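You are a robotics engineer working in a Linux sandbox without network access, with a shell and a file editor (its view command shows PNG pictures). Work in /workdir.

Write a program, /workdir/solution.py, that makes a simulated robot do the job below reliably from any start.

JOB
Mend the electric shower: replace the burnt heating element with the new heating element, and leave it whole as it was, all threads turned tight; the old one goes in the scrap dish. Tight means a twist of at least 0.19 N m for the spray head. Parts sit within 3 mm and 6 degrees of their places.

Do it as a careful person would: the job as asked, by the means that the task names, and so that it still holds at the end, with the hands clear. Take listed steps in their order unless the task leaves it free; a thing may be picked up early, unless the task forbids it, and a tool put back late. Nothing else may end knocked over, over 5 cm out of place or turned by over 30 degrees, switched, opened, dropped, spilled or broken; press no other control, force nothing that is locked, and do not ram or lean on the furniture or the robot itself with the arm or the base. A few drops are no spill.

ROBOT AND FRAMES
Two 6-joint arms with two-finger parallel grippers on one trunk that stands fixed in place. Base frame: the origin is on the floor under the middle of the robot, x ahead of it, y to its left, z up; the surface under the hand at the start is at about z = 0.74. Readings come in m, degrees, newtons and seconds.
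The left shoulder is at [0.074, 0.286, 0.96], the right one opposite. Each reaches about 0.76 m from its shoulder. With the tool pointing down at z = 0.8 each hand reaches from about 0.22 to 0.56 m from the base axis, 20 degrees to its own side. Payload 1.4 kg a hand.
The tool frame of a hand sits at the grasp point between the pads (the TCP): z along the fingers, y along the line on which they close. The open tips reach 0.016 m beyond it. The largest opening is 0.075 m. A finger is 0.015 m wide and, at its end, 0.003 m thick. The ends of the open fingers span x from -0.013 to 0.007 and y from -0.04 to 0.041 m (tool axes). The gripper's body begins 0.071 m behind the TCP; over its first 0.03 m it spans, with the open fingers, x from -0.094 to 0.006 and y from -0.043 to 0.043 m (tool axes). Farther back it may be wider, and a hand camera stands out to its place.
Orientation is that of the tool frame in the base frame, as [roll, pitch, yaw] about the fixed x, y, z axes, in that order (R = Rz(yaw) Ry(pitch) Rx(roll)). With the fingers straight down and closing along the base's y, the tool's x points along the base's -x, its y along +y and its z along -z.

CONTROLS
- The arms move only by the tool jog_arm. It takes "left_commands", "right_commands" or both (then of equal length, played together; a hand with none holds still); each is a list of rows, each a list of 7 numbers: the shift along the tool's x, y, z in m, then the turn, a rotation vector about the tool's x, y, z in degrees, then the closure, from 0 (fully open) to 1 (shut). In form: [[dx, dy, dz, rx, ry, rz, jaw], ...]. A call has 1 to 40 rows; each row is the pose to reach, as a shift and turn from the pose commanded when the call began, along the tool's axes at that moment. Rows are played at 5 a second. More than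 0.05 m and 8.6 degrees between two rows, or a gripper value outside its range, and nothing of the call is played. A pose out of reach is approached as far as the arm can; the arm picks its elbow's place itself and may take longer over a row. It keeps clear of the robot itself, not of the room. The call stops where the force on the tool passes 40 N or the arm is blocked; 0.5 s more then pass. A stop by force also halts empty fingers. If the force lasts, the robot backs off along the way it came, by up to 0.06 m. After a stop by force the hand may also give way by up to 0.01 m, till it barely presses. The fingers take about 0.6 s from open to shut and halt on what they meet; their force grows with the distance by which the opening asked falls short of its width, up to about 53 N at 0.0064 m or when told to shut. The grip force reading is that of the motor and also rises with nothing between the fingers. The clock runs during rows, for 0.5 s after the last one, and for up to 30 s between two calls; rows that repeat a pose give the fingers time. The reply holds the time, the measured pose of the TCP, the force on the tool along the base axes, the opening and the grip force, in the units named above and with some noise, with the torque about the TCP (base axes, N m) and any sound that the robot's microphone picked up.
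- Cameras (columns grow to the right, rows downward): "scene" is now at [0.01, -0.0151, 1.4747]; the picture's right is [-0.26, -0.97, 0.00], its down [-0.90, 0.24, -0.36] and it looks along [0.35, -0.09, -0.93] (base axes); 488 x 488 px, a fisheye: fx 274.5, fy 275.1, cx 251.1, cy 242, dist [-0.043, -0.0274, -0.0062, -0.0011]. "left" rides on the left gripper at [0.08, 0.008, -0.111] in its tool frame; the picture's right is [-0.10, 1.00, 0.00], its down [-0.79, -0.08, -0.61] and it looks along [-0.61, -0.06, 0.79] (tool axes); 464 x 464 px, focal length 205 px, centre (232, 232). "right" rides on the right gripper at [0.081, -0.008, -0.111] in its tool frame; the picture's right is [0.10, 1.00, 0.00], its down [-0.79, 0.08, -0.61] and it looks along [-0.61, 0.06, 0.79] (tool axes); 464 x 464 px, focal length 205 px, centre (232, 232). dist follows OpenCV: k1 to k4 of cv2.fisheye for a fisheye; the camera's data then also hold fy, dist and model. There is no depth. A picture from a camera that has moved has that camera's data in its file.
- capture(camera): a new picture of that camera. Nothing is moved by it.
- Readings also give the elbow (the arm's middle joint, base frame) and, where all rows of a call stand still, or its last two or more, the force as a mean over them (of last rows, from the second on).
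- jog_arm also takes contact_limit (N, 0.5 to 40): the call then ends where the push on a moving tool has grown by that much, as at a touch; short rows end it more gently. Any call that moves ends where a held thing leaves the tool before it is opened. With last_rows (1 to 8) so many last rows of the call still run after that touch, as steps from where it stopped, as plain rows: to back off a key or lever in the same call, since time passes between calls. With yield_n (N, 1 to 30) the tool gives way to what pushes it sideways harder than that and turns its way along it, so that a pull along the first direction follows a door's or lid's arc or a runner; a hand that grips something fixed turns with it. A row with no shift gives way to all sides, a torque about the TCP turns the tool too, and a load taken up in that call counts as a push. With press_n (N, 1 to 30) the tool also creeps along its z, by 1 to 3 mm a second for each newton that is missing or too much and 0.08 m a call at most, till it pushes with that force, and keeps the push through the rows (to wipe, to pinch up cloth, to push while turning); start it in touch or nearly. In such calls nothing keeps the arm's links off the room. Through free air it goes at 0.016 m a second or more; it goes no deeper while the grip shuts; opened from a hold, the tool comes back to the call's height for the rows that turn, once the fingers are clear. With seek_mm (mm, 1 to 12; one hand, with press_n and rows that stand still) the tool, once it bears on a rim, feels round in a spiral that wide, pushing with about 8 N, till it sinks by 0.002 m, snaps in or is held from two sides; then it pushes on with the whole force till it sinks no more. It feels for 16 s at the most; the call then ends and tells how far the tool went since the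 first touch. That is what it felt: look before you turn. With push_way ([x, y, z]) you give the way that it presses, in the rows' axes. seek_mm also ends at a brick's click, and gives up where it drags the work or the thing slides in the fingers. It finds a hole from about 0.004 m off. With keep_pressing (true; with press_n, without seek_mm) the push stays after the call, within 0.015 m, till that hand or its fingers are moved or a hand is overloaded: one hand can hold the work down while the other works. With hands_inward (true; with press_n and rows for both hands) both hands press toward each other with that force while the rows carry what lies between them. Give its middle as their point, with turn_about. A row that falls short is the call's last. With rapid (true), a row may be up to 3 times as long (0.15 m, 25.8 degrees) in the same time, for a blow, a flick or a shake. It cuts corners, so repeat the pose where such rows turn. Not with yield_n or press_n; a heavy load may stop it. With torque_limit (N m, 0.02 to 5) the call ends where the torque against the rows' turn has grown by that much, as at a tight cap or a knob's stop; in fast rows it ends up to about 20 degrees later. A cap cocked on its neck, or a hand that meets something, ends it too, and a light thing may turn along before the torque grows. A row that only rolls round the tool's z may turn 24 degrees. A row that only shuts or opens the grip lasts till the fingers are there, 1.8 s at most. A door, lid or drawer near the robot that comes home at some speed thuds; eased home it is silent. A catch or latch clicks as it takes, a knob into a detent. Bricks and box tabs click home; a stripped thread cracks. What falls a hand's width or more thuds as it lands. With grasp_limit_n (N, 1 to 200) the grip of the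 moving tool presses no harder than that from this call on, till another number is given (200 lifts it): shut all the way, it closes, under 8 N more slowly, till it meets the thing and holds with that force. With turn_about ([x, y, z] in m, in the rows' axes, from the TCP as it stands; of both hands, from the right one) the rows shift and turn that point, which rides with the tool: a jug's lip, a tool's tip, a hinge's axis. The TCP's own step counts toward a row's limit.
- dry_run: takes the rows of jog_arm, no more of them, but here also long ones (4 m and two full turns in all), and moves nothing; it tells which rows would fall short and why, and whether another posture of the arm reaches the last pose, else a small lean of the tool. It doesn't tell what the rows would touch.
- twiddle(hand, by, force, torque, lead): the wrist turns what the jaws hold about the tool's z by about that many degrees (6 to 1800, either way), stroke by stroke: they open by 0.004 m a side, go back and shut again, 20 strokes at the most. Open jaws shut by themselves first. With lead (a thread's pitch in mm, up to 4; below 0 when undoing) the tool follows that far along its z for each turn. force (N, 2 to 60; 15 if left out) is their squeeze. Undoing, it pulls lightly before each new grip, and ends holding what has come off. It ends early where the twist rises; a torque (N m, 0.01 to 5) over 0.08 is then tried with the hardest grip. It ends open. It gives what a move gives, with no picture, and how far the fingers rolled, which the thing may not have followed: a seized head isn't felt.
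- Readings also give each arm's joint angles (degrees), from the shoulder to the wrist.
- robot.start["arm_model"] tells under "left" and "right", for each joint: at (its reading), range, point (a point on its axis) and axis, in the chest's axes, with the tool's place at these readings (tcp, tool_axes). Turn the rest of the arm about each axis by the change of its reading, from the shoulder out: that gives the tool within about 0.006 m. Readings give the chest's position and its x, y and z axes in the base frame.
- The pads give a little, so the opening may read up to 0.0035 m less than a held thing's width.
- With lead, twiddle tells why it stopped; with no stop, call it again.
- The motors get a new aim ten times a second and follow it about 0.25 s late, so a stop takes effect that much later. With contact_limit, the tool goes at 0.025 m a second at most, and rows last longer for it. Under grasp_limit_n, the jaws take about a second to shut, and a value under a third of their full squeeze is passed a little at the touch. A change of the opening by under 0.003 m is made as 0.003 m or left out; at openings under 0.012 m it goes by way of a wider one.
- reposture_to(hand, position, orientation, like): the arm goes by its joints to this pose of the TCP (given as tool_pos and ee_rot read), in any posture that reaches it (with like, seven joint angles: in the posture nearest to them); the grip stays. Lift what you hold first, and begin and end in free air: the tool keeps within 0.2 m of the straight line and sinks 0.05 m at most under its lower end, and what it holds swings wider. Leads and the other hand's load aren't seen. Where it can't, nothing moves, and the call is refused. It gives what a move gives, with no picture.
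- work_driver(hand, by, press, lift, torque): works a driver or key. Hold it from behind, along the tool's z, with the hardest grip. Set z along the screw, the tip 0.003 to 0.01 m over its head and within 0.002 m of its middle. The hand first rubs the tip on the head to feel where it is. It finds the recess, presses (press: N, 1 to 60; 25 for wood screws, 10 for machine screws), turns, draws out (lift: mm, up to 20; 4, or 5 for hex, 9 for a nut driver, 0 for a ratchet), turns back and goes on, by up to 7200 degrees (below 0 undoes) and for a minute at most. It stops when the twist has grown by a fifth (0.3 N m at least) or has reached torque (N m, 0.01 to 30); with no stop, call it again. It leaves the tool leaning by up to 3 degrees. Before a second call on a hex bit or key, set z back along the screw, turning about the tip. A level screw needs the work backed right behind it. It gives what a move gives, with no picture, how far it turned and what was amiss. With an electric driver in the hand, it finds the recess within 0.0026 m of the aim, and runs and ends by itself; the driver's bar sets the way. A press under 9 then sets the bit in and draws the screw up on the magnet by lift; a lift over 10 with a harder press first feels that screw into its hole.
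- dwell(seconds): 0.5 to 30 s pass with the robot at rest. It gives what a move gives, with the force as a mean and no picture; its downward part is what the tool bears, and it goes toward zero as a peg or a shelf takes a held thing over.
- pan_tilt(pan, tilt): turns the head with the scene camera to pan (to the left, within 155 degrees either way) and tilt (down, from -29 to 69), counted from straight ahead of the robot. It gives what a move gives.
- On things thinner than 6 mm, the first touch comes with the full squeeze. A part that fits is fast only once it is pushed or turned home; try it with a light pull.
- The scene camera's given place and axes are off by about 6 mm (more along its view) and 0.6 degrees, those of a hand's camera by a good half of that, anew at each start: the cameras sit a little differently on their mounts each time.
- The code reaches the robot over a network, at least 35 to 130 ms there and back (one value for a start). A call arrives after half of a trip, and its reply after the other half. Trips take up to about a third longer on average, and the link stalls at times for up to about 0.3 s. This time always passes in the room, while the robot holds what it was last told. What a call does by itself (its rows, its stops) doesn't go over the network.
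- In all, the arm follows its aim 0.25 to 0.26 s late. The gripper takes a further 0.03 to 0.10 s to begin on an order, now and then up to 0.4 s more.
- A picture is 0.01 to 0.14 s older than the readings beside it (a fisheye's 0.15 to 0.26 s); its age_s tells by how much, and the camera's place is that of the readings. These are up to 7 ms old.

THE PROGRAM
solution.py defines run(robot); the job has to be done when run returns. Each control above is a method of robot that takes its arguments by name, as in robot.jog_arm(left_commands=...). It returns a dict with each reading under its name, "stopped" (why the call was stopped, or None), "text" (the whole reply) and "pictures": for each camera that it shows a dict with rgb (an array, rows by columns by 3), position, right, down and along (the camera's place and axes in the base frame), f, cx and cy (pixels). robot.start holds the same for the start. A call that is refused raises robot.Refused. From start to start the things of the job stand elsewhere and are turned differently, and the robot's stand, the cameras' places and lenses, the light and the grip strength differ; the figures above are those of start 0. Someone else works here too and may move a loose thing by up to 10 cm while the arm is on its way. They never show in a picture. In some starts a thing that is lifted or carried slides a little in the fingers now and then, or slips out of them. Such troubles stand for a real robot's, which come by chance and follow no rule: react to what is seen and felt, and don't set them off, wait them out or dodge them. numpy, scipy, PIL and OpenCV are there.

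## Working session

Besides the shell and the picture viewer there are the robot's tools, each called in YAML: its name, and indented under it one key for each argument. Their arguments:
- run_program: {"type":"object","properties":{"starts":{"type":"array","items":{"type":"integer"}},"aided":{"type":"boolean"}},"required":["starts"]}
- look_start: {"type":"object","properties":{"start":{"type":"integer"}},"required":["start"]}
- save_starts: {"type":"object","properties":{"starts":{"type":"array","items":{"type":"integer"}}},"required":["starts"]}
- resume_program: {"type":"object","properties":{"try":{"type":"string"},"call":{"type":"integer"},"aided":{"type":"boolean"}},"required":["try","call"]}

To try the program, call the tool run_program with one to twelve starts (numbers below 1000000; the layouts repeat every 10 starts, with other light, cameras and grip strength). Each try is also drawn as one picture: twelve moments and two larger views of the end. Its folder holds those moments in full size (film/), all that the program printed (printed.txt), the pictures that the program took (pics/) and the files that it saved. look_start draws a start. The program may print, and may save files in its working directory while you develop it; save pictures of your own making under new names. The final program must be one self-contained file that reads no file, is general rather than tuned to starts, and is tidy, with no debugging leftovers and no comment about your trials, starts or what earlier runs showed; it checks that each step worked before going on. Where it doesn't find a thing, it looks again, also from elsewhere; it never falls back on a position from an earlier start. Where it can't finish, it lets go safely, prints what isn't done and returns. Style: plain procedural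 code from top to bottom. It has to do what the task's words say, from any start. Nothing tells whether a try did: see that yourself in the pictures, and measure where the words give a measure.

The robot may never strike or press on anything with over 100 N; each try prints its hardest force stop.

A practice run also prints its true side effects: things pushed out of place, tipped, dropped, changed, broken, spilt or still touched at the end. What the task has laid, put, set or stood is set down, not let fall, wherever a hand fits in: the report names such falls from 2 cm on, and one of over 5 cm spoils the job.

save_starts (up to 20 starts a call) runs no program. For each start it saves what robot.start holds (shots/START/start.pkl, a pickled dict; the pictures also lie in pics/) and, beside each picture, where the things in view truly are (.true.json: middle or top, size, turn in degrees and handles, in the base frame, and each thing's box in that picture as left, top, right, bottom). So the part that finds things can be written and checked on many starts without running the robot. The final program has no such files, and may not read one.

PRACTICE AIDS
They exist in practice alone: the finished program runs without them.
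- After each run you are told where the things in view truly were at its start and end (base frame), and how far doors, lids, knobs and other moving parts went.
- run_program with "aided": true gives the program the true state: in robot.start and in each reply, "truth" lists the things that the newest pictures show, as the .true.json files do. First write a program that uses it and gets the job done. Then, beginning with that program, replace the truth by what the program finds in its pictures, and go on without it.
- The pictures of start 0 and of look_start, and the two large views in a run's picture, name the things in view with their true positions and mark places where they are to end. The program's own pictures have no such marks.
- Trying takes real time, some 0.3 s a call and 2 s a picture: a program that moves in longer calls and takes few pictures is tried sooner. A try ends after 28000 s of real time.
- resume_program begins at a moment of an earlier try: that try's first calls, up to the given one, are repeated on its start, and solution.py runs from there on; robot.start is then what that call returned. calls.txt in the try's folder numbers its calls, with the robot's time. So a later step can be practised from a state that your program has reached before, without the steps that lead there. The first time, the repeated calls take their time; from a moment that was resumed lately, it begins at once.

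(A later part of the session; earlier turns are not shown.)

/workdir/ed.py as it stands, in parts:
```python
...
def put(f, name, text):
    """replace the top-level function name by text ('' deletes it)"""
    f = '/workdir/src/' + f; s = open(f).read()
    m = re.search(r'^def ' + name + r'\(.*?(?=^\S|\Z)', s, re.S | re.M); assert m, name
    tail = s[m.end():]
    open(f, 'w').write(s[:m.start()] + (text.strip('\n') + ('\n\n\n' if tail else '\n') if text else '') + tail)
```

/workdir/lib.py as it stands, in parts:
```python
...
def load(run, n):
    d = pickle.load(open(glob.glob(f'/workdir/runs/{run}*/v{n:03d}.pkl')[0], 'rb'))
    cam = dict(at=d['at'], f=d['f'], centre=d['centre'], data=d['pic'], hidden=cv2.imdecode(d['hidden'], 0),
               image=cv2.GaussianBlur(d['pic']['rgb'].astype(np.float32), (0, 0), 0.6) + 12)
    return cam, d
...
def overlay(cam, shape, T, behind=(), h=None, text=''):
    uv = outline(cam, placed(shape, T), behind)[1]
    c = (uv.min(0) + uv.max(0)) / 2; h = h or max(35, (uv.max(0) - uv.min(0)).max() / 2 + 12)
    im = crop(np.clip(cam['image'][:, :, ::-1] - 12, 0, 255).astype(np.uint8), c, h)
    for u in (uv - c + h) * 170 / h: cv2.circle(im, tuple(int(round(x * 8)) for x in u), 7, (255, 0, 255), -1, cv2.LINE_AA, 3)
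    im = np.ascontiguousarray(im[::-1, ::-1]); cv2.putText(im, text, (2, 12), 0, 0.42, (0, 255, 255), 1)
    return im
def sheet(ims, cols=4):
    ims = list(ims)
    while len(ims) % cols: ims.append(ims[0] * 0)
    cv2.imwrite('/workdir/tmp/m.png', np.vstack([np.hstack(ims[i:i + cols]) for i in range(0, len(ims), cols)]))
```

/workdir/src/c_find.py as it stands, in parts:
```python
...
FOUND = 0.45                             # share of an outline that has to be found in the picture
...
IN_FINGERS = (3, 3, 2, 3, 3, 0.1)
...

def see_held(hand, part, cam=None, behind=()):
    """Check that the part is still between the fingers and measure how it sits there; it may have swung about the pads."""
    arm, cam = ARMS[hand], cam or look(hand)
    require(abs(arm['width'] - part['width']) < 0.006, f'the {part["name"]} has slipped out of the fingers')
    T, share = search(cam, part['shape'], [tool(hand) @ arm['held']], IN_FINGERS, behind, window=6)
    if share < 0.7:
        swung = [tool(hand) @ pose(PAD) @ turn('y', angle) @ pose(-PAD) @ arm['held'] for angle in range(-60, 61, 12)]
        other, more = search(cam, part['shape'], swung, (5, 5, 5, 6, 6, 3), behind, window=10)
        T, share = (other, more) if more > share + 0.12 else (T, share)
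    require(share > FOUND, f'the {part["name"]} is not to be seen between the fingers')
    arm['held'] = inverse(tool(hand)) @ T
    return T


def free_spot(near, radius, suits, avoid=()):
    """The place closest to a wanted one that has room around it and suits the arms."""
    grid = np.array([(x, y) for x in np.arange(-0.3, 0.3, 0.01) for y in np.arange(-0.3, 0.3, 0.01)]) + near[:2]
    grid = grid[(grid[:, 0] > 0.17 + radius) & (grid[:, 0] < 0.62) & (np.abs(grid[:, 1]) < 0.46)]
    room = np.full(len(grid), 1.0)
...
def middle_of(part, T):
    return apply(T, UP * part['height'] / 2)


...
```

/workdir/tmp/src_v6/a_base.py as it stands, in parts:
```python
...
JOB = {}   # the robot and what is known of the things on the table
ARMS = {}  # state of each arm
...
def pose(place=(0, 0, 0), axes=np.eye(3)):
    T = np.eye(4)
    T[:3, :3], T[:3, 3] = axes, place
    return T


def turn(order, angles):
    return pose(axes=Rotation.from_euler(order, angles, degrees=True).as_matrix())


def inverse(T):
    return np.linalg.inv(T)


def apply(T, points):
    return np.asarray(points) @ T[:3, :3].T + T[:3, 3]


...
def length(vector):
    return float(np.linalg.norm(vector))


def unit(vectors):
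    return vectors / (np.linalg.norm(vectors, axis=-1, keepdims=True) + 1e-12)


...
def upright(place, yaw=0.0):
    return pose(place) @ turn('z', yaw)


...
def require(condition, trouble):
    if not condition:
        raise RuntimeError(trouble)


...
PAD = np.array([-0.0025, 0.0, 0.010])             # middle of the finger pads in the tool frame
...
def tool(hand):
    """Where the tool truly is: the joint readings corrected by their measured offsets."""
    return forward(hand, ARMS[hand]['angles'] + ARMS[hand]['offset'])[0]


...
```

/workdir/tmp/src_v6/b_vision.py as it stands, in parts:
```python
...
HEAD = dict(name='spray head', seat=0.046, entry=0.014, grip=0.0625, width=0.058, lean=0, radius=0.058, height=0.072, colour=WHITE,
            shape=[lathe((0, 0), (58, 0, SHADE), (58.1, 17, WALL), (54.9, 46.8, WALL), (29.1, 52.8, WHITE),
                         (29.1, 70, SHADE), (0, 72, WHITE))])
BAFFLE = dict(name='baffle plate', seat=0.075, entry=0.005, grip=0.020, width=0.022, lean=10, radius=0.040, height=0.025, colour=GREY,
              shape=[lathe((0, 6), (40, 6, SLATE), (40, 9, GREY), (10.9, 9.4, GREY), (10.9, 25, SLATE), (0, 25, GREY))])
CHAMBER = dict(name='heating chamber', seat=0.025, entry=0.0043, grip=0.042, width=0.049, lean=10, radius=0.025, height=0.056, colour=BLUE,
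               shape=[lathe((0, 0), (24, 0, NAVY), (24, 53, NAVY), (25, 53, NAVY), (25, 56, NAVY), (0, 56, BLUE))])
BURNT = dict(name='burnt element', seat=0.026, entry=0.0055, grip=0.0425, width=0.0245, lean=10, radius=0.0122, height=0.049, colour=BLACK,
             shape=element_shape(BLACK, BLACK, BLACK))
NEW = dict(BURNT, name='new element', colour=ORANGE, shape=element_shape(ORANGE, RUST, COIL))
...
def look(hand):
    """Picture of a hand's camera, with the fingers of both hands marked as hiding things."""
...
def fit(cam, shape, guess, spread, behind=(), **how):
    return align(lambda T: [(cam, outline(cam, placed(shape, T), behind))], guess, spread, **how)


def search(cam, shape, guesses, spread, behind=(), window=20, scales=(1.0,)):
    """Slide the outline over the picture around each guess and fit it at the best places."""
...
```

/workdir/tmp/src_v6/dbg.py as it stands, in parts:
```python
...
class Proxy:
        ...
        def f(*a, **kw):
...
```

```bash
cd /workdir && cat mk.py lib.py src/dbg.py rep.py; ls tmp | head -50; cat tmp/t2.py | head -60
```

```text
import sys, base64, pickle, glob, os
# usage: mk.py final | mk.py [last=N] [from=022_start0:9,022_start1:9] [first=K] [exp=file]
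os.chdir('/workdir')
a = dict(x.split('=') for x in sys.argv[1:] if '=' in x)
src = ''.join(open(f).read() for f in sorted(glob.glob('src/[a-z]_*.py')))
if 'final' not in sys.argv:
    blobs = []
    for x in a['from'].split(',') if 'from' in a else []:
        run, k = x.split(':'); raw = open(f'runs/{run}/state_{k}.pkl', 'rb').read()
        blobs.append((int(a.get('first', k if k.isdigit() else 99)), base64.b64encode(raw).decode()))
        print('resume', run, 'call', pickle.loads(raw)['call'])
    src += f"\n\nFIRST, LAST, BLOB = 0, {a.get('last', None)}, {blobs!r}\n" + open('src/dbg.py').read()
    if 'exp' in a: src += '\n' + open(a['exp']).read()
else:
    src = ''.join(l for l in src.splitlines(True) if not l.lstrip().startswith(('say(', 'shot(', 'peek(')))
compile(src, 'solution.py', 'exec'); open('solution.py', 'w').write(src)
import glob, pickle, sys
def say(*a): pass
def shot(*a): pass
exec(''.join(open(f).read() for f in sorted(glob.glob('/workdir/src/[a-z]_*.py'))))
np.set_printoptions(precision=1, suppress=True, linewidth=200)
def load(run, n):
    d = pickle.load(open(glob.glob(f'/workdir/runs/{run}*/v{n:03d}.pkl')[0], 'rb'))
    cam = dict(at=d['at'], f=d['f'], centre=d['centre'], data=d['pic'], hidden=cv2.imdecode(d['hidden'], 0),
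               image=cv2.GaussianBlur(d['pic']['rgb'].astype(np.float32), (0, 0), 0.6) + 12)
    return cam, d
def crop(img, c, h, size=340):
    sc = size / 2 / h
    return cv2.warpAffine(img, np.array([[sc, 0, -(c[0] - h) * sc], [0, sc, -(c[1] - h) * sc]]), (size, size), flags=cv2.INTER_CUBIC)
def overlay(cam, shape, T, behind=(), h=None, text=''):
    uv = outline(cam, placed(shape, T), behind)[1]
    c = (uv.min(0) + uv.max(0)) / 2; h = h or max(35, (uv.max(0) - uv.min(0)).max() / 2 + 12)
    im = crop(np.clip(cam['image'][:, :, ::-1] - 12, 0, 255).astype(np.uint8), c, h)
    for u in (uv - c + h) * 170 / h: cv2.circle(im, tuple(int(round(x * 8)) for x in u), 7, (255, 0, 255), -1, cv2.LINE_AA, 3)
    im = np.ascontiguousarray(im[::-1, ::-1]); cv2.putText(im, text, (2, 12), 0, 0.42, (0, 255, 255), 1)
    return im
def sheet(ims, cols=4):
    ims = list(ims)
    while len(ims) % cols: ims.append(ims[0] * 0)
    cv2.imwrite('/workdir/tmp/m.png', np.vstack([np.hstack(ims[i:i + cols]) for i in range(0, len(ims), cols)]))


# ================================================================ debugging (not part of the final program)
import pickle, base64, traceback, inspect
np.set_printoptions(precision=1, suppress=True, linewidth=200)
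DBG = dict(calls=0, motion=0, n=0, log=open('log.txt', 'w'), truth=None, step='')
def say(*a): print(*a, file=DBG['log'], flush=True)
class Proxy:
    def __init__(s, r): s.r = r; s.start = r.start; s.Refused = r.Refused
    def __getattr__(s, k):
        def f(*a, **kw):
            out = getattr(s.r, k)(*a, **kw); DBG['calls'] += 1
            if k != 'capture' and k != 'dry_run': DBG['motion'] = DBG['calls']
            if out.get('truth'): DBG['truth'] = out['truth']
            if k == 'dry_run' and 'short' in out['text']: say('  dry', out['text'][:200].replace('\n', ' '))
            if k not in ('capture', 'pan_tilt', 'dry_run'):
                ex = [l for l in out['text'].split('\n') if not l.startswith(('time:', 'left_', 'right_', 'chest', 'head pan', 'left joints allow', 'right joints allow'))]
                hs = [h for h in OTHER if h + '_commands' in kw] or [kw.get('hand', 'right')]
                for h in hs:
                    rd = pose(out[h + '_tool_pos']) @ turn('xyz', out[h + '_ee_rot']); last = (kw.get(h + '_commands') or [[0] * 7])[-1]; g = gap(ARMS[h]['sent'] @ nudged(np.eye(4), np.r_[last[:3], np.radians(last[3:6])]), rd)
                    say(f"  #{DBG['calls']} t{out['time']:.0f} {who()} {h[0]} n{len(kw.get(h + '_commands', []))} p{np.array(out[h + '_tool_pos']) * 1000} lag{g[:3] * 1000}{np.degrees(g[3:])} F{out[h + '_wrist_force']} T{out[h + '_torque']} w{out[h + '_width']}", ' '.join(ex))
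            return out
        return f
def who(): return '/'.join([f.function for f in inspect.stack(0)[2:8] if f.function not in ('play', 'attempt', 'move', 'run', 'f', '<lambda>', '<genexpr>', '<listcomp>', 'logged', 'succeeds', '<module>') and f.filename == __file__][:3][::-1])
def fmt(T): return f"{T[:3, 3] * 1000} yaw{bearing(T[:3, 0]):.1f} tilt{np.degrees(T[:2, 2])}"
def truths(near=False):
    return ' | '.join(f"{t['name'][:9]} {t['centre']} y{t['yaw']} t{t['tilt']} {t['foot_top_z']}" for t in DBG['truth'] or [] if 'centre' in t and t['name'] not in ('leaflet', 'kitchen light switch') + ('scrap dish', 'card holder') * near)
def shot(cam, shape, T, share, behind, tag):
    DBG['n'] += 1
    uv = outline(cam, placed(shape, T), behind)[1]
    if len(uv) < 2: uv = np.array([[0., 0], [464, 464]])
    c = (uv.min(0) + uv.max(0)) / 2; h = max(45, (uv.max(0) - uv.min(0)).max() / 2 + 12); sc = 340 / 2 / h; box = c - h
    im = cv2.warpAffine(np.clip(cam['image'][:, :, ::-1] - 12, 0, 255).astype(np.uint8), np.array([[sc, 0, -box[0] * sc], [0, sc, -box[1] * sc]]), (340, 340), flags=cv2.INTER_CUBIC)
    for u in (uv - box) * sc: cv2.circle(im, tuple(int(round(x * 8)) for x in u), 7, (255, 0, 255), -1, cv2.LINE_AA, 3)
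    if 'table' not in cam: im = np.ascontiguousarray(im[::-1, ::-1])
    cv2.putText(im, f"{DBG['n']} {tag[-34:]} {share:.2f}", (2, 12), 0, 0.42, (0, 255, 255), 1)
    cv2.imwrite(f"v{DBG['n']:03d}.jpg", im)
    pickle.dump(dict(pic=cam['data'], at=cam['at'], f=cam['f'], centre=cam['centre'], hidden=cv2.imencode('.png', cam['hidden'])[1], shape=shape, behind=behind, T=T, truth=DBG['truth'], tag=tag, tools={h: tool(h) for h in OTHER}), open(f"v{DBG['n']:03d}.pkl", 'wb'))
    say(f"v{DBG['n']} {tag} share {share:.2f} {fmt(T)}")
def wrap_fit(f):
    def logged(cam, shape, guess, spread, behind=(), **kw):
        DBG['depth'] = DBG.get('depth', 0) + 1
        try: T, share = f(cam, shape, guess, spread, behind, **kw)
        finally: DBG['depth'] -= 1
        if not DBG['depth']: shot(cam, shape, T, share, behind, who())
        return T, share
    return logged
fit, search = wrap_fit(fit), wrap_fit(search)
def checkpoint(name):
    state = dict(job={k: v for k, v in JOB.items() if k not in ('robot', 'reply')}, arms=ARMS, call=DBG['motion'], n=DBG['n'])
    state['job']['fitted'] = [p['name'] for p in JOB.get('fitted', [])]
    state['arms'] = {h: dict(a, part=a['part'] and a['part']['name']) for h, a in ARMS.items()}
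    pickle.dump(state, open(f'state_{name}.pkl', 'wb')); say(f"== {name} call {DBG['motion']} t={JOB['reply']['time']}", truths())
def restore(robot, blob):
    s = pickle.loads(base64.b64decode(blob)); JOB.update(s['job']); ARMS.update(s['arms']); JOB['robot'] = robot; JOB.setdefault('loose', 0.0); JOB.setdefault('heard', ''); JOB.setdefault('last seen', {}); JOB.setdefault('lost', False)
    JOB['fitted'] = [p for n in JOB['fitted'] for p in (HEAD, BAFFLE, CHAMBER, BURNT, NEW) if p['name'] == n]
    for a in ARMS.values(): a.setdefault('stopped', False); a['part'] = next((p for p in (HEAD, BAFFLE, CHAMBER, BURNT, NEW) if p['name'] == a.get('part')), None)
    DBG['calls'] = DBG['motion'] = s['call']; take_readings(robot.start)
def peek():
    JOB['robot'].capture(camera='scene'); say('   truth:', truths(True))
def wrap_step(k, f):
    def logged():
        DBG['tries'] = DBG.get('tries', []) + [k]; checkpoint(k if DBG['tries'].count(k) == 1 else f"{k}r{DBG['tries'].count(k)}"); f()
    return logged
real_run, real_set_up = run, set_up
def run(robot):
    global STEPS, set_up, FIRST, BLOB
    robot = Proxy(robot)
    if BLOB:
        now = np.radians(robot.start['right_joint angles'] + robot.start['left_joint angles'])[[0, 1, 3, 4, 5, 6, 7, 8, 10, 11, 12, 13]]
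        FIRST, BLOB = min(BLOB, key=lambda b: length(np.concatenate([pickle.loads(base64.b64decode(b[1]))['arms'][h]['angles'] for h in ('right', 'left')]) - now))
    STEPS = [(n, wrap_step(k, f)) for k, (n, f) in enumerate(STEPS)][FIRST:LAST]
    if BLOB: set_up = lambda r: restore(r, BLOB)
    try:
        real_run(robot); checkpoint('end')
        if 'experiment' in globals(): experiment()
    except Exception:
        traceback.print_exc(limit=-4); say(traceback.format_exc())
    for h in OTHER: say(h, 'offset', np.degrees(ARMS[h]['offset']), 'mount', gap(MOUNT[h], ARMS[h]['mount'])[:3] * 1000)
import sys,glob,re
# short report of runs: troubles, touches, hooks
for run in sorted(glob.glob('/workdir/runs/'+sys.argv[1]+'*'), key=lambda r:int(r.split('start')[1])):
    log=open(run+'/log.txt').read()
    t={k:len(re.findall(r'^   set_in '+k,log,re.M)) for k in ('new','heat','baff')}
    hooks=re.findall(r'^   hook \[[^\]]*?(-?[\d.]+)\s*\]',log,re.M)
    low=[(m[0],m[1].split('/')[-1],m[2]) for m in re.findall(r'^(v\d+) (\S+) share (0\.[0-4]\d|0\.5[0-2])',log,re.M) if 'calib' not in m[1]]
    print(run.split('/')[-1],list(t.values()),'hook',hooks,'cross',re.findall(r'crossing (\[.*\])',log),'low',' '.join('%s:%s:%s'%x for x in low)[:300])
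    for m in re.findall(r'^TROUBLE (.*)',log,re.M): print('    !',m[:150])
a.png
core.py
e1.py
e2.py
err.pkl
m.png
m2.png
m3.png
m4.png
mounts.pkl
mv.py
src_v1
src_v2
src_v3
src_v4
src_v5
src_v6
t.py
t1.py
t2.py
x1.py
x2.py
x3.py
x4.py
x5.py
x_dry.py
z.png
from lib import *
import collections
JOB['loose']=0; JOB['fitted']=[]; JOB['shower']=upright((2,2,0))
res=collections.defaultdict(list); ims=[]
for f in [f for r in ('050','051') for f in sorted(glob.glob(f'/workdir/runs/{r}*/v*.pkl'))]:
    d=pickle.load(open(f,'rb'))
    if not d['tag'].endswith('see_held'): continue
    part=next((p for p in (HEAD,BAFFLE,CHAMBER,BURNT,NEW) if len(p['shape'][0]['colours'])==len(d['shape'][0]['colours']) and np.allclose(p['shape'][0]['colours'],d['shape'][0]['colours'])),None)
    cam,d=load(f.split('/')[-2],int(f[-7:-4])); H=min(d['tools'].values(),key=lambda H:length(H[:3,3]-middle_of(part,d['T'])))
    s=fit(cam,part['shape'],d['T'],IN_FINGERS,d['behind'],reaches=(1,))[1]
    if s>0.7: continue
    swung=[H@pose(PAD)@turn('y',a)@pose(-PAD)@inverse(H)@d['T'] for a in range(-60,61,12)]
    T,m=search(cam,part['shape'],swung,(5,5,5,6,6,3),d['behind'],window=10)
    res[part['name']].append(m-s)
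    if m-s>0.07:
        print(f[14:25],f[-7:-4],d['tag'],part['name'],round(s,2),round(m,2),round(np.degrees(np.arccos(T[:3,2]@d['T'][:3,2]))))
        ims.append(overlay(cam,part['shape'],T,d['behind'],text=f'{f[22:25]} {s:.2f} {m:.2f}'))
for k,v in res.items(): print(k,len(v),np.round(np.percentile(v,[0,50,90,100]),2).tolist())
sheet(ims[:8])
```

```bash
cd /workdir && cat > tmp/t2.py <<'EOF'
from lib import *
import collections
from multiprocessing import Pool
JOB['loose']=0; JOB['fitted']=[]; JOB['shower']=upright((2,2,0))
def one(f):
    d=pickle.load(open(f,'rb'))
    if not d['tag'].endswith('see_held'): return None
    part=next((p for p in (HEAD,BAFFLE,CHAMBER,BURNT,NEW) if len(p['shape'][0]['colours'])==len(d['shape'][0]['colours']) and np.allclose(p['shape'][0]['colours'],d['shape'][0]['colours'])),None)
    cam,d=load(f.split('/')[-2],int(f[-7:-4])); H=min(d['tools'].values(),key=lambda H:length(H[:3,3]-middle_of(part,d['T'])))
    s=fit(cam,part['shape'],d['T'],IN_FINGERS,d['behind'],reaches=(1,))[1]
    sight=unit(H[:3,3]-cam['at'][:3,3])
    e0=np.degrees(np.arccos(abs(d['T'][:3,2]@sight)))
    if s>0.7: return part['name'],s,None,e0,None,f,None
    swung=[H@pose(PAD)@turn('y',a)@pose(-PAD)@inverse(H)@d['T'] for a in range(-60,61,12)]
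    swung=[T for T in swung if abs(T[:3,2]@sight)<0.92]
    T,m=search(cam,part['shape'],swung,(5,5,5,6,6,3),d['behind'],window=10)
    return part['name'],s,m,e0,np.degrees(np.arccos(abs(T[:3,2]@sight))),f,round(np.degrees(np.arccos(min(1,T[:3,2]@d['T'][:3,2]))))
fs=[f for r in ('049','050','051') for f in sorted(glob.glob(f'/workdir/runs/{r}*/v*.pkl'))]
import os; print(os.cpu_count())
with Pool(4) as p: R=[r for r in p.map(one,fs,20) if r]
for name in set(r[0] for r in R):
    rs=[r for r in R if r[0]==name]
    print(name,len(rs),'share',np.round(np.percentile([r[1] for r in rs],[0,2,10,50]),2).tolist(),'angle',np.round(np.percentile([r[3] for r in rs],[0,10,50,100])).tolist())
bad=[r for r in R if r[2] is not None and r[2]-r[1]>0.06]
print(len(bad))
for r in bad[:25]: print(r[0],r[5][14:],round(r[1],2),round(r[2],2),round(r[3]),round(r[4]),r[6])
EOF
time python3 - < tmp/t2.py 2>&1 | head -50
```

```text
2
spray head 72 share [0.46, 0.56, 0.62, 0.7] angle [34.0, 35.0, 36.0, 40.0]
heating chamber 179 share [0.37, 0.54, 0.71, 0.77] angle [44.0, 45.0, 46.0, 50.0]
baffle plate 169 share [0.59, 0.61, 0.62, 0.69] angle [44.0, 45.0, 46.0, 48.0]
burnt element 40 share [0.87, 0.88, 0.92, 0.97] angle [23.0, 41.0, 46.0, 54.0]
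new element 250 share [0.51, 0.53, 0.56, 0.66] angle [22.0, 35.0, 47.0, 51.0]
6
spray head 051_start31/v022.pkl 0.55 0.69 38 40 4
heating chamber 051_start47/v021.pkl 0.37 0.8 47 80 33
heating chamber 051_start47/v022.pkl 0.37 0.8 47 80 33
heating chamber 051_start47/v023.pkl 0.37 0.8 48 80 33
heating chamber 051_start47/v024.pkl 0.38 0.8 48 80 32
new element 051_start48/v041.pkl 0.61 0.69 36 49 13
real	0m25.591s
user	0m48.714s
sys	0m1.281s
```

```bash
cd /workdir && python3 - <<'EOF'
from ed import *
put('src/c_find.py','see_held','''def see_held(hand, part, cam=None, behind=()):
    """Check that the part is still between the fingers and measure how it sits there.

    It may have swung about the pads. Poses in which it would be seen end on are left out, as they fit too easily.
    """
    arm, cam = ARMS[hand], cam or look(hand)
    require(abs(arm['width'] - part['width']) < 0.006, f'the {part["name"]} has slipped out of the fingers')
    T, share = search(cam, part['shape'], [tool(hand) @ arm['held']], IN_FINGERS, behind, window=6)
    if share < 0.6:
        sight = unit(tool(hand)[:3, 3] - cam['at'][:3, 3])
        swung = [tool(hand) @ pose(PAD) @ turn('y', angle) @ pose(-PAD) @ arm['held'] for angle in range(-60, 61, 12)]
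        other, more = search(cam, part['shape'], [way for way in swung if abs(way[:3, 2] @ sight) < 0.92],
                             (5, 5, 5, 6, 6, 3), behind, window=10)
        T, share = (other, more) if more > share + 0.15 else (T, share)
    require(share > FOUND, f'the {part["name"]} is not to be seen between the fingers')
    arm['held'] = inverse(tool(hand)) @ T
    return T
''')
EOF
grep -n "def see_held" -A22 src/c_find.py | head -30; grep -n "TROUBLE\|^== \|lean" runs/051_start47/log.txt | cut -c1-150 | head -30
python3 - <<'EOF'
from lib import *
ims=[]
for run,n in (('051_start47',21),('051_start31',22)):
    cam,d=load(run,n); part=CHAMBER if n==21 else HEAD
    H=min(d['tools'].values(),key=lambda H:length(H[:3,3]-middle_of(part,d['T'])))
    sight=unit(H[:3,3]-cam['at'][:3,3])
    swung=[H@pose(PAD)@turn('y',a)@pose(-PAD)@inverse(H)@d['T'] for a in range(-60,61,12)]
    T,m=search(cam,part['shape'],[T for T in swung if abs(T[:3,2]@sight)<0.92],(5,5,5,6,6,3),d['behind'],window=10)
    ims+= [overlay(cam,part['shape'],d['T'],d['behind'],text='old'),overlay(cam,part['shape'],T,d['behind'],text=f'{m:.2f}')]
    held=inverse(H)@T; print(np.degrees(np.arctan2(-held[0,2],-held[2,2])), apply(inverse(held),PAD)*1000)
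sheet(ims)
EOF
```

```text
74:def see_held(hand, part, cam=None, behind=()):
75-    """Check that the part is still between the fingers and measure how it sits there; it may have swung about the pads."""
76-    arm, cam = ARMS[hand], cam or look(hand)
77-    require(abs(arm['width'] - part['width']) < 0.006, f'the {part["name"]} has slipped out of the fingers')
78-    T, share = search(cam, part['shape'], [tool(hand) @ arm['held']], IN_FINGERS, behind, window=6)
79-    if share < 0.7:
80-        swung = [tool(hand) @ pose(PAD) @ turn('y', angle) @ pose(-PAD) @ arm['held'] for angle in range(-60, 61, 12)]
81-        other, more = search(cam, part['shape'], swung, (5, 5, 5, 6, 6, 3), behind, window=10)
82-        T, share = (other, more) if more > share + 0.12 else (T, share)
83-    require(share > FOUND, f'the {part["name"]} is not to be seen between the fingers')
84-    arm['held'] = inverse(tool(hand)) @ T
85-    return T
86-
87-
88-def free_spot(near, radius, suits, avoid=()):
89-    """The place closest to a wanted one that has room around it and suits the arms."""
90-    grid = np.array([(x, y) for x in np.arange(-0.3, 0.3, 0.01) for y in np.arange(-0.3, 0.3, 0.01)]) + near[:2]
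91-    grid = grid[(grid[:, 0] > 0.17 + radius) & (grid[:, 0] < 0.62) & (np.abs(grid[:, 1]) < 0.46)]
92-    room = np.full(len(grid), 1.0)
93-    for centre, size in [(point, 0) for point in JOB['clutter'][::3]] + list(avoid):
94-        room = np.minimum(room, np.linalg.norm(grid - centre[:2], axis=1) - size)
95-    cost = np.linalg.norm(grid - near[:2], axis=1) + 20 * np.maximum(0, radius - room)
96-    for spot in grid[np.argsort(cost)[:600]]:
1:== 0 call 0 t=0.0 
8:== 1 call 9 t=9.2 electric  [0.508, -0.085, 0.77] y-103.0 t0 [0.74, 0.8] | new heati [0.488, -0.265, 0.771] y-115.0 t0 [0.747, 0.796] | spray hea [0
21:== 2 call 18 t=23.5 electric  [0.508, -0.085, 0.77] y-103.0 t0 [0.74, 0.8] | new heati [0.488, -0.265, 0.771] y-115.0 t0 [0.747, 0.796] | spray hea
34:== 3 call 29 t=38.4 electric  [0.371, -0.023, 0.77] y-74.0 t0 [0.74, 0.8] | new heati [0.488, -0.265, 0.771] y-115.0 t0 [0.747, 0.796] | spray hea 
42:== 4 call 36 t=50.8 electric  [0.371, -0.023, 0.77] y-74.0 t0 [0.74, 0.8] | new heati [0.488, -0.265, 0.771] y-115.0 t0 [0.747, 0.796] | spray hea 
99:   lean 0.006276975464775178 62.71699554921312
105:== 5 call 97 t=169.8 electric  [0.373, -0.022, 0.77] y-73.0 t0 [0.74, 0.8] | baffle pl [0.379, -0.038, 0.828] y-74.0 t0 [0.815, 0.84] | new heati 
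116:   lean 10.27263143993185 22.32501568968328
122:== 6 call 112 t=191.4 electric  [0.373, -0.022, 0.77] y-73.0 t0 [0.74, 0.8] | baffle pl [0.355, -0.415, 0.752] y-111.0 t0 [0.74, 0.765] | new heat
151:   lean 9.867585380450334 36.20685200528566
154:TROUBLE take off the heating chamber the heating chamber is not to be seen between the fingers
161:== 6r2 call 146 t=229.7 electric  [0.368, -0.019, 0.77] y-72.0 t0 [0.74, 0.8] | new heati [0.488, -0.265, 0.771] y-115.0 t0 [0.747, 0.796] | heati
162:   lean 9.867585380450334 36.20685200528566
165:TROUBLE take off the heating chamber the heating chamber is not to be seen between the fingers
171:== 6r3 call 152 t=236.1 electric  [0.368, -0.019, 0.77] y-72.0 t0 [0.74, 0.8] | new heati [0.488, -0.265, 0.771] y-115.0 t0 [0.747, 0.796] | heati
172:   lean 9.867585380450334 36.20685200528566
175:TROUBLE take off the heating chamber the heating chamber is not to be seen between the fingers
181:== 6r4 call 158 t=242.5 electric  [0.368, -0.019, 0.77] y-72.0 t0 [0.74, 0.8] | new heati [0.488, -0.265, 0.771] y-115.0 t0 [0.747, 0.796] | heati
182:   lean 9.867585380450334 36.20685200528566
185:TROUBLE take off the heating chamber the heating chamber is not to be seen between the fingers
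197:== end call 170 t=261.2 electric  [0.368, -0.019, 0.77] y-72.0 t0 [0.74, 0.8] | new heati [0.488, -0.265, 0.771] y-115.0 t0 [0.747, 0.796] | heati
45.198662569793115 [-0.5 -3.3 43.2]
3.0205949016834786 [ 3.2  2.4 65. ]Traceback (most recent call last):
  File "<stdin>", line 2, in <module>
  File "/workdir/ed.py", line 6, in put
    f = '/workdir/src/' + f; s = open(f).read()
                                 ~~~~^^^
FileNotFoundError: [Errno 2] No such file or directory: '/workdir/src/src/c_find.py'
```

View /workdir/tmp/m.png

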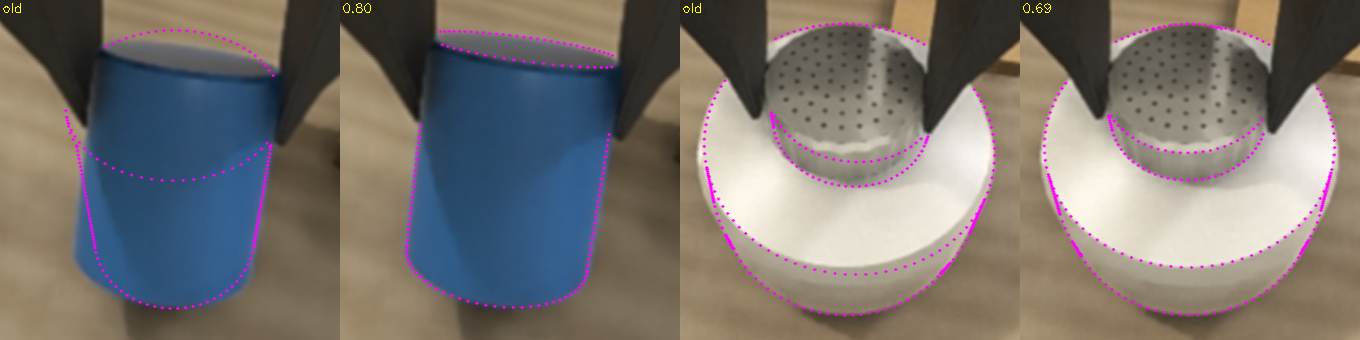

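```bash
cd /workdir && python3 - <<'EOF'
from ed import *
put('c_find.py','see_held','''def see_held(hand, part, cam=None, behind=()):
    """Check that the part is still between the fingers and measure how it sits there.

    It may have swung about the pads. Poses in which it would be seen end on are left out, as they fit too easily.
    """
    arm, cam = ARMS[hand], cam or look(hand)
    require(abs(arm['width'] - part['width']) < 0.006, f'the {part["name"]} has slipped out of the fingers')
    T, share = search(cam, part['shape'], [tool(hand) @ arm['held']], IN_FINGERS, behind, window=6)
    if share < 0.6:
        sight = unit(tool(hand)[:3, 3] - cam['at'][:3, 3])
        swung = [tool(hand) @ pose(PAD) @ turn('y', angle) @ pose(-PAD) @ arm['held'] for angle in range(-60, 61, 12)]
        other, more = search(cam, part['shape'], [way for way in swung if abs(way[:3, 2] @ sight) < 0.92],
                             (5, 5, 5, 6, 6, 3), behind, window=10)
        T, share = (other, more) if more > share + 0.12 else (T, share)
    require(share > FOUND, f'the {part["name"]} is not to be seen between the fingers')
    arm['held'] = inverse(tool(hand)) @ T
    return T
''')
EOF
grep -n "def see_held" -A22 src/c_find.py | head -24; python3 mk.py; cp -r src tmp/src_v7
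```

```text
74:def see_held(hand, part, cam=None, behind=()):
75-    """Check that the part is still between the fingers and measure how it sits there.
76-
77-    It may have swung about the pads. Poses in which it would be seen end on are left out, as they fit too easily.
78-    """
79-    arm, cam = ARMS[hand], cam or look(hand)
80-    require(abs(arm['width'] - part['width']) < 0.006, f'the {part["name"]} has slipped out of the fingers')
81-    T, share = search(cam, part['shape'], [tool(hand) @ arm['held']], IN_FINGERS, behind, window=6)
82-    if share < 0.6:
83-        sight = unit(tool(hand)[:3, 3] - cam['at'][:3, 3])
84-        swung = [tool(hand) @ pose(PAD) @ turn('y', angle) @ pose(-PAD) @ arm['held'] for angle in range(-60, 61, 12)]
85-        other, more = search(cam, part['shape'], [way for way in swung if abs(way[:3, 2] @ sight) < 0.92],
86-                             (5, 5, 5, 6, 6, 3), behind, window=10)
87-        T, share = (other, more) if more > share + 0.12 else (T, share)
88-    require(share > FOUND, f'the {part["name"]} is not to be seen between the fingers')
89-    arm['held'] = inverse(tool(hand)) @ T
90-    return T
91-
92-
93-def free_spot(near, radius, suits, avoid=()):
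94-    """The place closest to a wanted one that has room around it and suits the arms."""
95-    grid = np.array([(x, y) for x in np.arange(-0.3, 0.3, 0.01) for y in np.arange(-0.3, 0.3, 0.01)]) + near[:2]
96-    grid = grid[(grid[:, 0] > 0.17 + radius) & (grid[:, 0] < 0.62) & (np.abs(grid[:, 1]) < 0.46)]
```

run_program:
  starts: [47,52,53,54,55,56,57,58,59,60,61,62]
  aided: true

```text
start 47: the program ran to its end; ended at 570 s after 389 calls; force stops 0; side effects: none; picture: runs/052_start47/film.png
truly, at the start (base frame, m): electric shower middle [0.508, -0.085, 0.77], turned -103.0 degrees; new heating element middle [0.488, -0.265, 0.771], turned -115.0 degrees; spray head middle [0.505, -0.102, 0.822], turned -103.0 degrees; scrap dish top [0.482, 0.206, 0.744], turned -78.0 degrees; card holder middle [0.488, -0.265, 0.747], turned -115.0 degrees; scrap dish middle [0.482, 0.206, 0.752], turned -78.0 degrees
truly, at the end (base frame, m): electric shower middle [0.501, -0.085, 0.77], turned -102.0 degrees; spray head middle [0.498, -0.103, 0.822], turned -28.0 degrees; burnt heating element middle [0.484, 0.214, 0.757], turned -44.0 degrees; scrap dish top [0.482, 0.206, 0.744], turned -78.0 degrees; card holder middle [0.485, -0.264, 0.747], turned -116.0 degrees; scrap dish middle [0.482, 0.206, 0.752], turned -78.0 degrees
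truly, parts that move: kitchen light switch slides from 0 (shut) to 4 (open) mm: -0 at the start, -0 to -0 on the way, -0 at the end
The shower is mended.

start 52: the program ran to its end; ended at 558 s after 383 calls; force stops 0; side effects: none; picture: runs/052_start52/film.png
truly, at the start (base frame, m): electric shower middle [0.514, -0.123, 0.77], turned -72.0 degrees; new heating element middle [0.494, -0.371, 0.771], turned -103.0 degrees; spray head middle [0.52, -0.14, 0.822], turned -72.0 degrees; scrap dish top [0.525, 0.112, 0.744], turned -111.0 degrees; card holder middle [0.494, -0.371, 0.747], turned -103.0 degrees; scrap dish middle [0.525, 0.112, 0.752], turned -111.0 degrees
truly, at the end (base frame, m): electric shower middle [0.508, -0.124, 0.77], turned -72.0 degrees; spray head middle [0.514, -0.141, 0.822], turned 3.0 degrees; burnt heating element middle [0.521, 0.111, 0.757], turned -50.0 degrees; scrap dish top [0.525, 0.112, 0.744], turned -111.0 degrees; card holder middle [0.492, -0.371, 0.747], turned -103.0 degrees; scrap dish middle [0.525, 0.112, 0.752], turned -111.0 degrees
truly, parts that move: kitchen light switch slides from 0 (shut) to 4 (open) mm: -0 at the start, -0 to -0 on the way, -0 at the end
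The shower is mended.

start 53: the program ran to its end; ended at 592 s after 383 calls; force stops 0; side effects: none; picture: runs/052_start53/film.png
truly, at the start (base frame, m): electric shower middle [0.504, -0.083, 0.77], turned -94.0 degrees; new heating element middle [0.464, -0.263, 0.771], turned -89.0 degrees; spray head middle [0.503, -0.101, 0.822], turned -94.0 degrees; scrap dish top [0.486, 0.239, 0.744], turned -64.0 degrees; card holder middle [0.464, -0.263, 0.747], turned -89.0 degrees; scrap dish middle [0.486, 0.239, 0.752], turned -64.0 degrees
truly, at the end (base frame, m): electric shower middle [0.497, -0.084, 0.77], turned -93.0 degrees; spray head middle [0.496, -0.102, 0.822], turned -20.0 degrees; burnt heating element middle [0.487, 0.248, 0.757], turned -42.0 degrees; scrap dish top [0.486, 0.239, 0.744], turned -64.0 degrees; card holder middle [0.46, -0.264, 0.747], turned -89.0 degrees; scrap dish middle [0.486, 0.239, 0.752], turned -64.0 degrees
truly, parts that move: kitchen light switch slides from 0 (shut) to 4 (open) mm: -0 at the start, -0 to -0 on the way, -0 at the end
The shower is mended.

start 54: the program ran to its end; ended at 613 s after 405 calls; force stops 0; side effects: none; picture: runs/052_start54/film.png
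truly, at the start (base frame, m): electric shower middle [0.518, -0.066, 0.77], turned -108.0 degrees; new heating element middle [0.417, -0.336, 0.752], turned 77.0 degrees; spray head middle [0.513, -0.083, 0.822], turned -108.0 degrees; scrap dish top [0.476, 0.182, 0.744], turned -101.0 degrees; scrap dish middle [0.476, 0.182, 0.752], turned -101.0 degrees; card holder middle [0.51, -0.271, 0.747], turned -104.0 degrees
truly, at the end (base frame, m): electric shower middle [0.51, -0.067, 0.77], turned -107.0 degrees; spray head middle [0.504, -0.084, 0.822], turned -33.0 degrees; burnt heating element middle [0.474, 0.187, 0.757], turned -45.0 degrees; scrap dish top [0.476, 0.182, 0.744], turned -101.0 degrees; scrap dish middle [0.476, 0.182, 0.752], turned -101.0 degrees; card holder middle [0.51, -0.271, 0.747], turned -104.0 degrees
The shower is mended.

start 55: the program ran to its end; ended at 601 s after 408 calls; force stops 0; side effects: none; picture: runs/052_start55/film.png
truly, at the start (base frame, m): electric shower middle [0.493, -0.101, 0.77], turned -110.0 degrees; new heating element middle [0.497, -0.357, 0.771], turned -100.0 degrees; spray head middle [0.487, -0.117, 0.822], turned -110.0 degrees; scrap dish top [0.505, 0.119, 0.744], turned -93.0 degrees; card holder middle [0.497, -0.357, 0.747], turned -100.0 degrees; scrap dish middle [0.505, 0.119, 0.752], turned -93.0 degrees
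truly, at the end (base frame, m): electric shower middle [0.49, -0.102, 0.77], turned -110.0 degrees; spray head middle [0.484, -0.119, 0.822], turned -8.0 degrees; burnt heating element middle [0.492, 0.114, 0.757], turned -48.0 degrees; scrap dish top [0.505, 0.119, 0.744], turned -93.0 degrees; card holder middle [0.494, -0.357, 0.747], turned -100.0 degrees; scrap dish middle [0.505, 0.119, 0.752], turned -93.0 degrees
Trouble in the step "take off the spray head": a move was stopped: stopped in row 21 (right hand): the held thing left the tool; the commanded pose is now the measured one
The shower is mended.

start 56: the program ran to its end; ended at 651 s after 429 calls; force stops 0; side effects: none; picture: runs/052_start56/film.png
truly, at the start (base frame, m): electric shower middle [0.502, 0.048, 0.77], turned -88.0 degrees; new heating element middle [0.549, -0.174, 0.752], turned 57.0 degrees; spray head middle [0.502, 0.031, 0.822], turned -88.0 degrees; scrap dish top [0.475, 0.285, 0.744], turned -84.0 degrees; card holder middle [0.443, -0.194, 0.747], turned -93.0 degrees; scrap dish middle [0.475, 0.285, 0.752], turned -84.0 degrees
truly, at the end (base frame, m): electric shower middle [0.496, 0.052, 0.77], turned -87.0 degrees; spray head middle [0.497, 0.034, 0.822], turned -13.0 degrees; burnt heating element middle [0.466, 0.277, 0.757], turned 87.0 degrees; scrap dish top [0.475, 0.285, 0.744], turned -84.0 degrees; scrap dish middle [0.475, 0.285, 0.752], turned -84.0 degrees; card holder middle [0.445, -0.193, 0.747], turned -91.0 degrees
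truly, parts that move: kitchen light switch slides from 0 (shut) to 4 (open) mm: -0 at the start, -0 to -0 on the way, -0 at the end
Trouble in the step "fit the new element": the new element is not to be seen between the fingers
The shower is mended.

start 57: the program ran to its end; ended at 601 s after 411 calls; force stops 0; side effects: none; picture: runs/052_start57/film.png
truly, at the start (base frame, m): electric shower middle [0.508, -0.085, 0.77], turned -103.0 degrees; new heating element middle [0.488, -0.265, 0.771], turned -115.0 degrees; spray head middle [0.505, -0.102, 0.822], turned -103.0 degrees; scrap dish top [0.482, 0.206, 0.744], turned -78.0 degrees; card holder middle [0.488, -0.265, 0.747], turned -115.0 degrees; scrap dish middle [0.482, 0.206, 0.752], turned -78.0 degrees
truly, at the end (base frame, m): electric shower middle [0.501, -0.086, 0.77], turned -101.0 degrees; spray head middle [0.498, -0.103, 0.822], turned -5.0 degrees; burnt heating element middle [0.488, 0.212, 0.757], turned -41.0 degrees; scrap dish top [0.482, 0.206, 0.744], turned -78.0 degrees; card holder middle [0.486, -0.266, 0.747], turned -116.0 degrees; scrap dish middle [0.482, 0.206, 0.752], turned -78.0 degrees
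truly, parts that move: kitchen light switch slides from 0 (shut) to 4 (open) mm: -0 at the start, -0 to -0 on the way, -0 at the end
Trouble in the step "take off the spray head": a move was stopped: stopped in row 20 (right hand): the held thing left the tool; the commanded pose is now the measured one
The shower is mended.

start 58: the program ran to its end; ended at 606 s after 405 calls; force stops 0; side effects: none; picture: runs/052_start58/film.png
truly, at the start (base frame, m): electric shower middle [0.503, -0.029, 0.77], turned -105.0 degrees; new heating element middle [0.361, -0.157, 0.752], turned -30.0 degrees; spray head middle [0.498, -0.047, 0.822], turned -105.0 degrees; scrap dish top [0.479, 0.195, 0.744], turned -90.0 degrees; scrap dish middle [0.479, 0.195, 0.752], turned -90.0 degrees; card holder middle [0.501, -0.256, 0.747], turned -87.0 degrees
truly, at the end (base frame, m): electric shower middle [0.494, -0.029, 0.77], turned -103.0 degrees; spray head middle [0.49, -0.047, 0.822], turned -30.0 degrees; burnt heating element middle [0.477, 0.194, 0.757], turned -40.0 degrees; scrap dish top [0.479, 0.195, 0.744], turned -90.0 degrees; card holder middle [0.501, -0.256, 0.747], turned -87.0 degrees; scrap dish middle [0.479, 0.195, 0.752], turned -90.0 degrees
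truly, parts that move: kitchen light switch slides from 0 (shut) to 4 (open) mm: -0 at the start, -0 to -0 on the way, -0 at the end
The shower is mended.

start 59: the program ran to its end; ended at 564 s after 376 calls; force stops 0; side effects: none; picture: runs/052_start59/film.png
truly, at the start (base frame, m): electric shower middle [0.513, -0.078, 0.77], turned -102.0 degrees; new heating element middle [0.473, -0.317, 0.771], turned -67.0 degrees; spray head middle [0.509, -0.095, 0.822], turned -102.0 degrees; scrap dish top [0.505, 0.179, 0.744], turned -69.0 degrees; card holder middle [0.473, -0.317, 0.747], turned -67.0 degrees; scrap dish middle [0.505, 0.179, 0.752], turned -69.0 degrees
truly, at the end (base frame, m): electric shower middle [0.511, -0.079, 0.77], turned -110.0 degrees; spray head middle [0.505, -0.096, 0.822], turned -35.0 degrees; burnt heating element middle [0.54, 0.145, 0.756], turned 118.0 degrees; scrap dish top [0.509, 0.183, 0.744], turned -68.0 degrees; card holder middle [0.47, -0.319, 0.747], turned -67.0 degrees; scrap dish middle [0.509, 0.183, 0.752], turned -68.0 degrees
truly, parts that move: kitchen light switch slides from 0 (shut) to 4 (open) mm: -0 at the start, -0 to -0 on the way, -0 at the end
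The shower is mended.

start 60: the program ran to its end; ended at 624 s after 432 calls; force stops 1, the hardest at 40 N; side effects: none; picture: runs/052_start60/film.png
truly, at the start (base frame, m): electric shower middle [0.537, -0.132, 0.77], turned -80.0 degrees; new heating element middle [0.512, -0.335, 0.771], turned -67.0 degrees; spray head middle [0.54, -0.15, 0.822], turned -80.0 degrees; scrap dish top [0.483, 0.173, 0.744], turned -76.0 degrees; card holder middle [0.512, -0.335, 0.747], turned -67.0 degrees; scrap dish middle [0.483, 0.173, 0.752], turned -76.0 degrees
truly, at the end (base frame, m): electric shower middle [0.529, -0.136, 0.77], turned -80.0 degrees; spray head middle [0.532, -0.153, 0.822], turned 18.0 degrees; burnt heating element middle [0.49, 0.184, 0.757], turned -42.0 degrees; scrap dish top [0.483, 0.173, 0.744], turned -76.0 degrees; card holder middle [0.508, -0.334, 0.747], turned -67.0 degrees; scrap dish middle [0.483, 0.173, 0.752], turned -76.0 degrees
truly, parts that move: kitchen light switch slides from 0 (shut) to 4 (open) mm: -0 at the start, -0 to -0 on the way, -0 at the end
Trouble in the step "take off the heating chamber": a move was stopped: stopped in row 1 (left hand): the force on the tool passed its limit at 40 N (the readings are from after the stop); the commanded pose is now the measured one
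Trouble in the step "put on the spray head": a move was stopped: stopped in row 5 (right hand): the held thing left the tool; the commanded pose is now the measured one
The shower is mended.

start 61: the program ran to its end; ended at 595 s after 387 calls; force stops 0; side effects: none; picture: runs/052_start61/film.png
truly, at the start (base frame, m): electric shower middle [0.499, -0.131, 0.77], turned -97.0 degrees; new heating element middle [0.526, -0.285, 0.752], turned -91.0 degrees; spray head middle [0.497, -0.148, 0.822], turned -97.0 degrees; scrap dish top [0.508, 0.172, 0.744], turned -88.0 degrees; card holder middle [0.457, -0.311, 0.747], turned -88.0 degrees; scrap dish middle [0.508, 0.172, 0.752], turned -88.0 degrees
truly, at the end (base frame, m): electric shower middle [0.494, -0.129, 0.77], turned -96.0 degrees; spray head middle [0.492, -0.146, 0.822], turned -26.0 degrees; burnt heating element middle [0.507, 0.18, 0.757], turned -47.0 degrees; scrap dish top [0.508, 0.172, 0.744], turned -88.0 degrees; card holder middle [0.457, -0.311, 0.747], turned -88.0 degrees; scrap dish middle [0.508, 0.172, 0.752], turned -88.0 degrees
The shower is mended.

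start 62: the program ran to its end; ended at 545 s after 373 calls; force stops 0; side effects: none; picture: runs/052_start62/film.png
truly, at the start (base frame, m): electric shower middle [0.514, -0.123, 0.77], turned -72.0 degrees; new heating element middle [0.494, -0.371, 0.771], turned -103.0 degrees; spray head middle [0.52, -0.14, 0.822], turned -72.0 degrees; scrap dish top [0.525, 0.112, 0.744], turned -111.0 degrees; card holder middle [0.494, -0.371, 0.747], turned -103.0 degrees; scrap dish middle [0.525, 0.112, 0.752], turned -111.0 degrees
truly, at the end (base frame, m): electric shower middle [0.509, -0.125, 0.77], turned -72.0 degrees; spray head middle [0.515, -0.141, 0.822], turned 2.0 degrees; burnt heating element middle [0.524, 0.11, 0.757], turned -47.0 degrees; scrap dish top [0.525, 0.112, 0.744], turned -111.0 degrees; card holder middle [0.49, -0.371, 0.747], turned -103.0 degrees; scrap dish middle [0.525, 0.112, 0.752], turned -111.0 degrees
truly, parts that move: kitchen light switch slides from 0 (shut) to 4 (open) mm: -0 at the start, -0 to -0 on the way, -0 at the end
The shower is mended.
```

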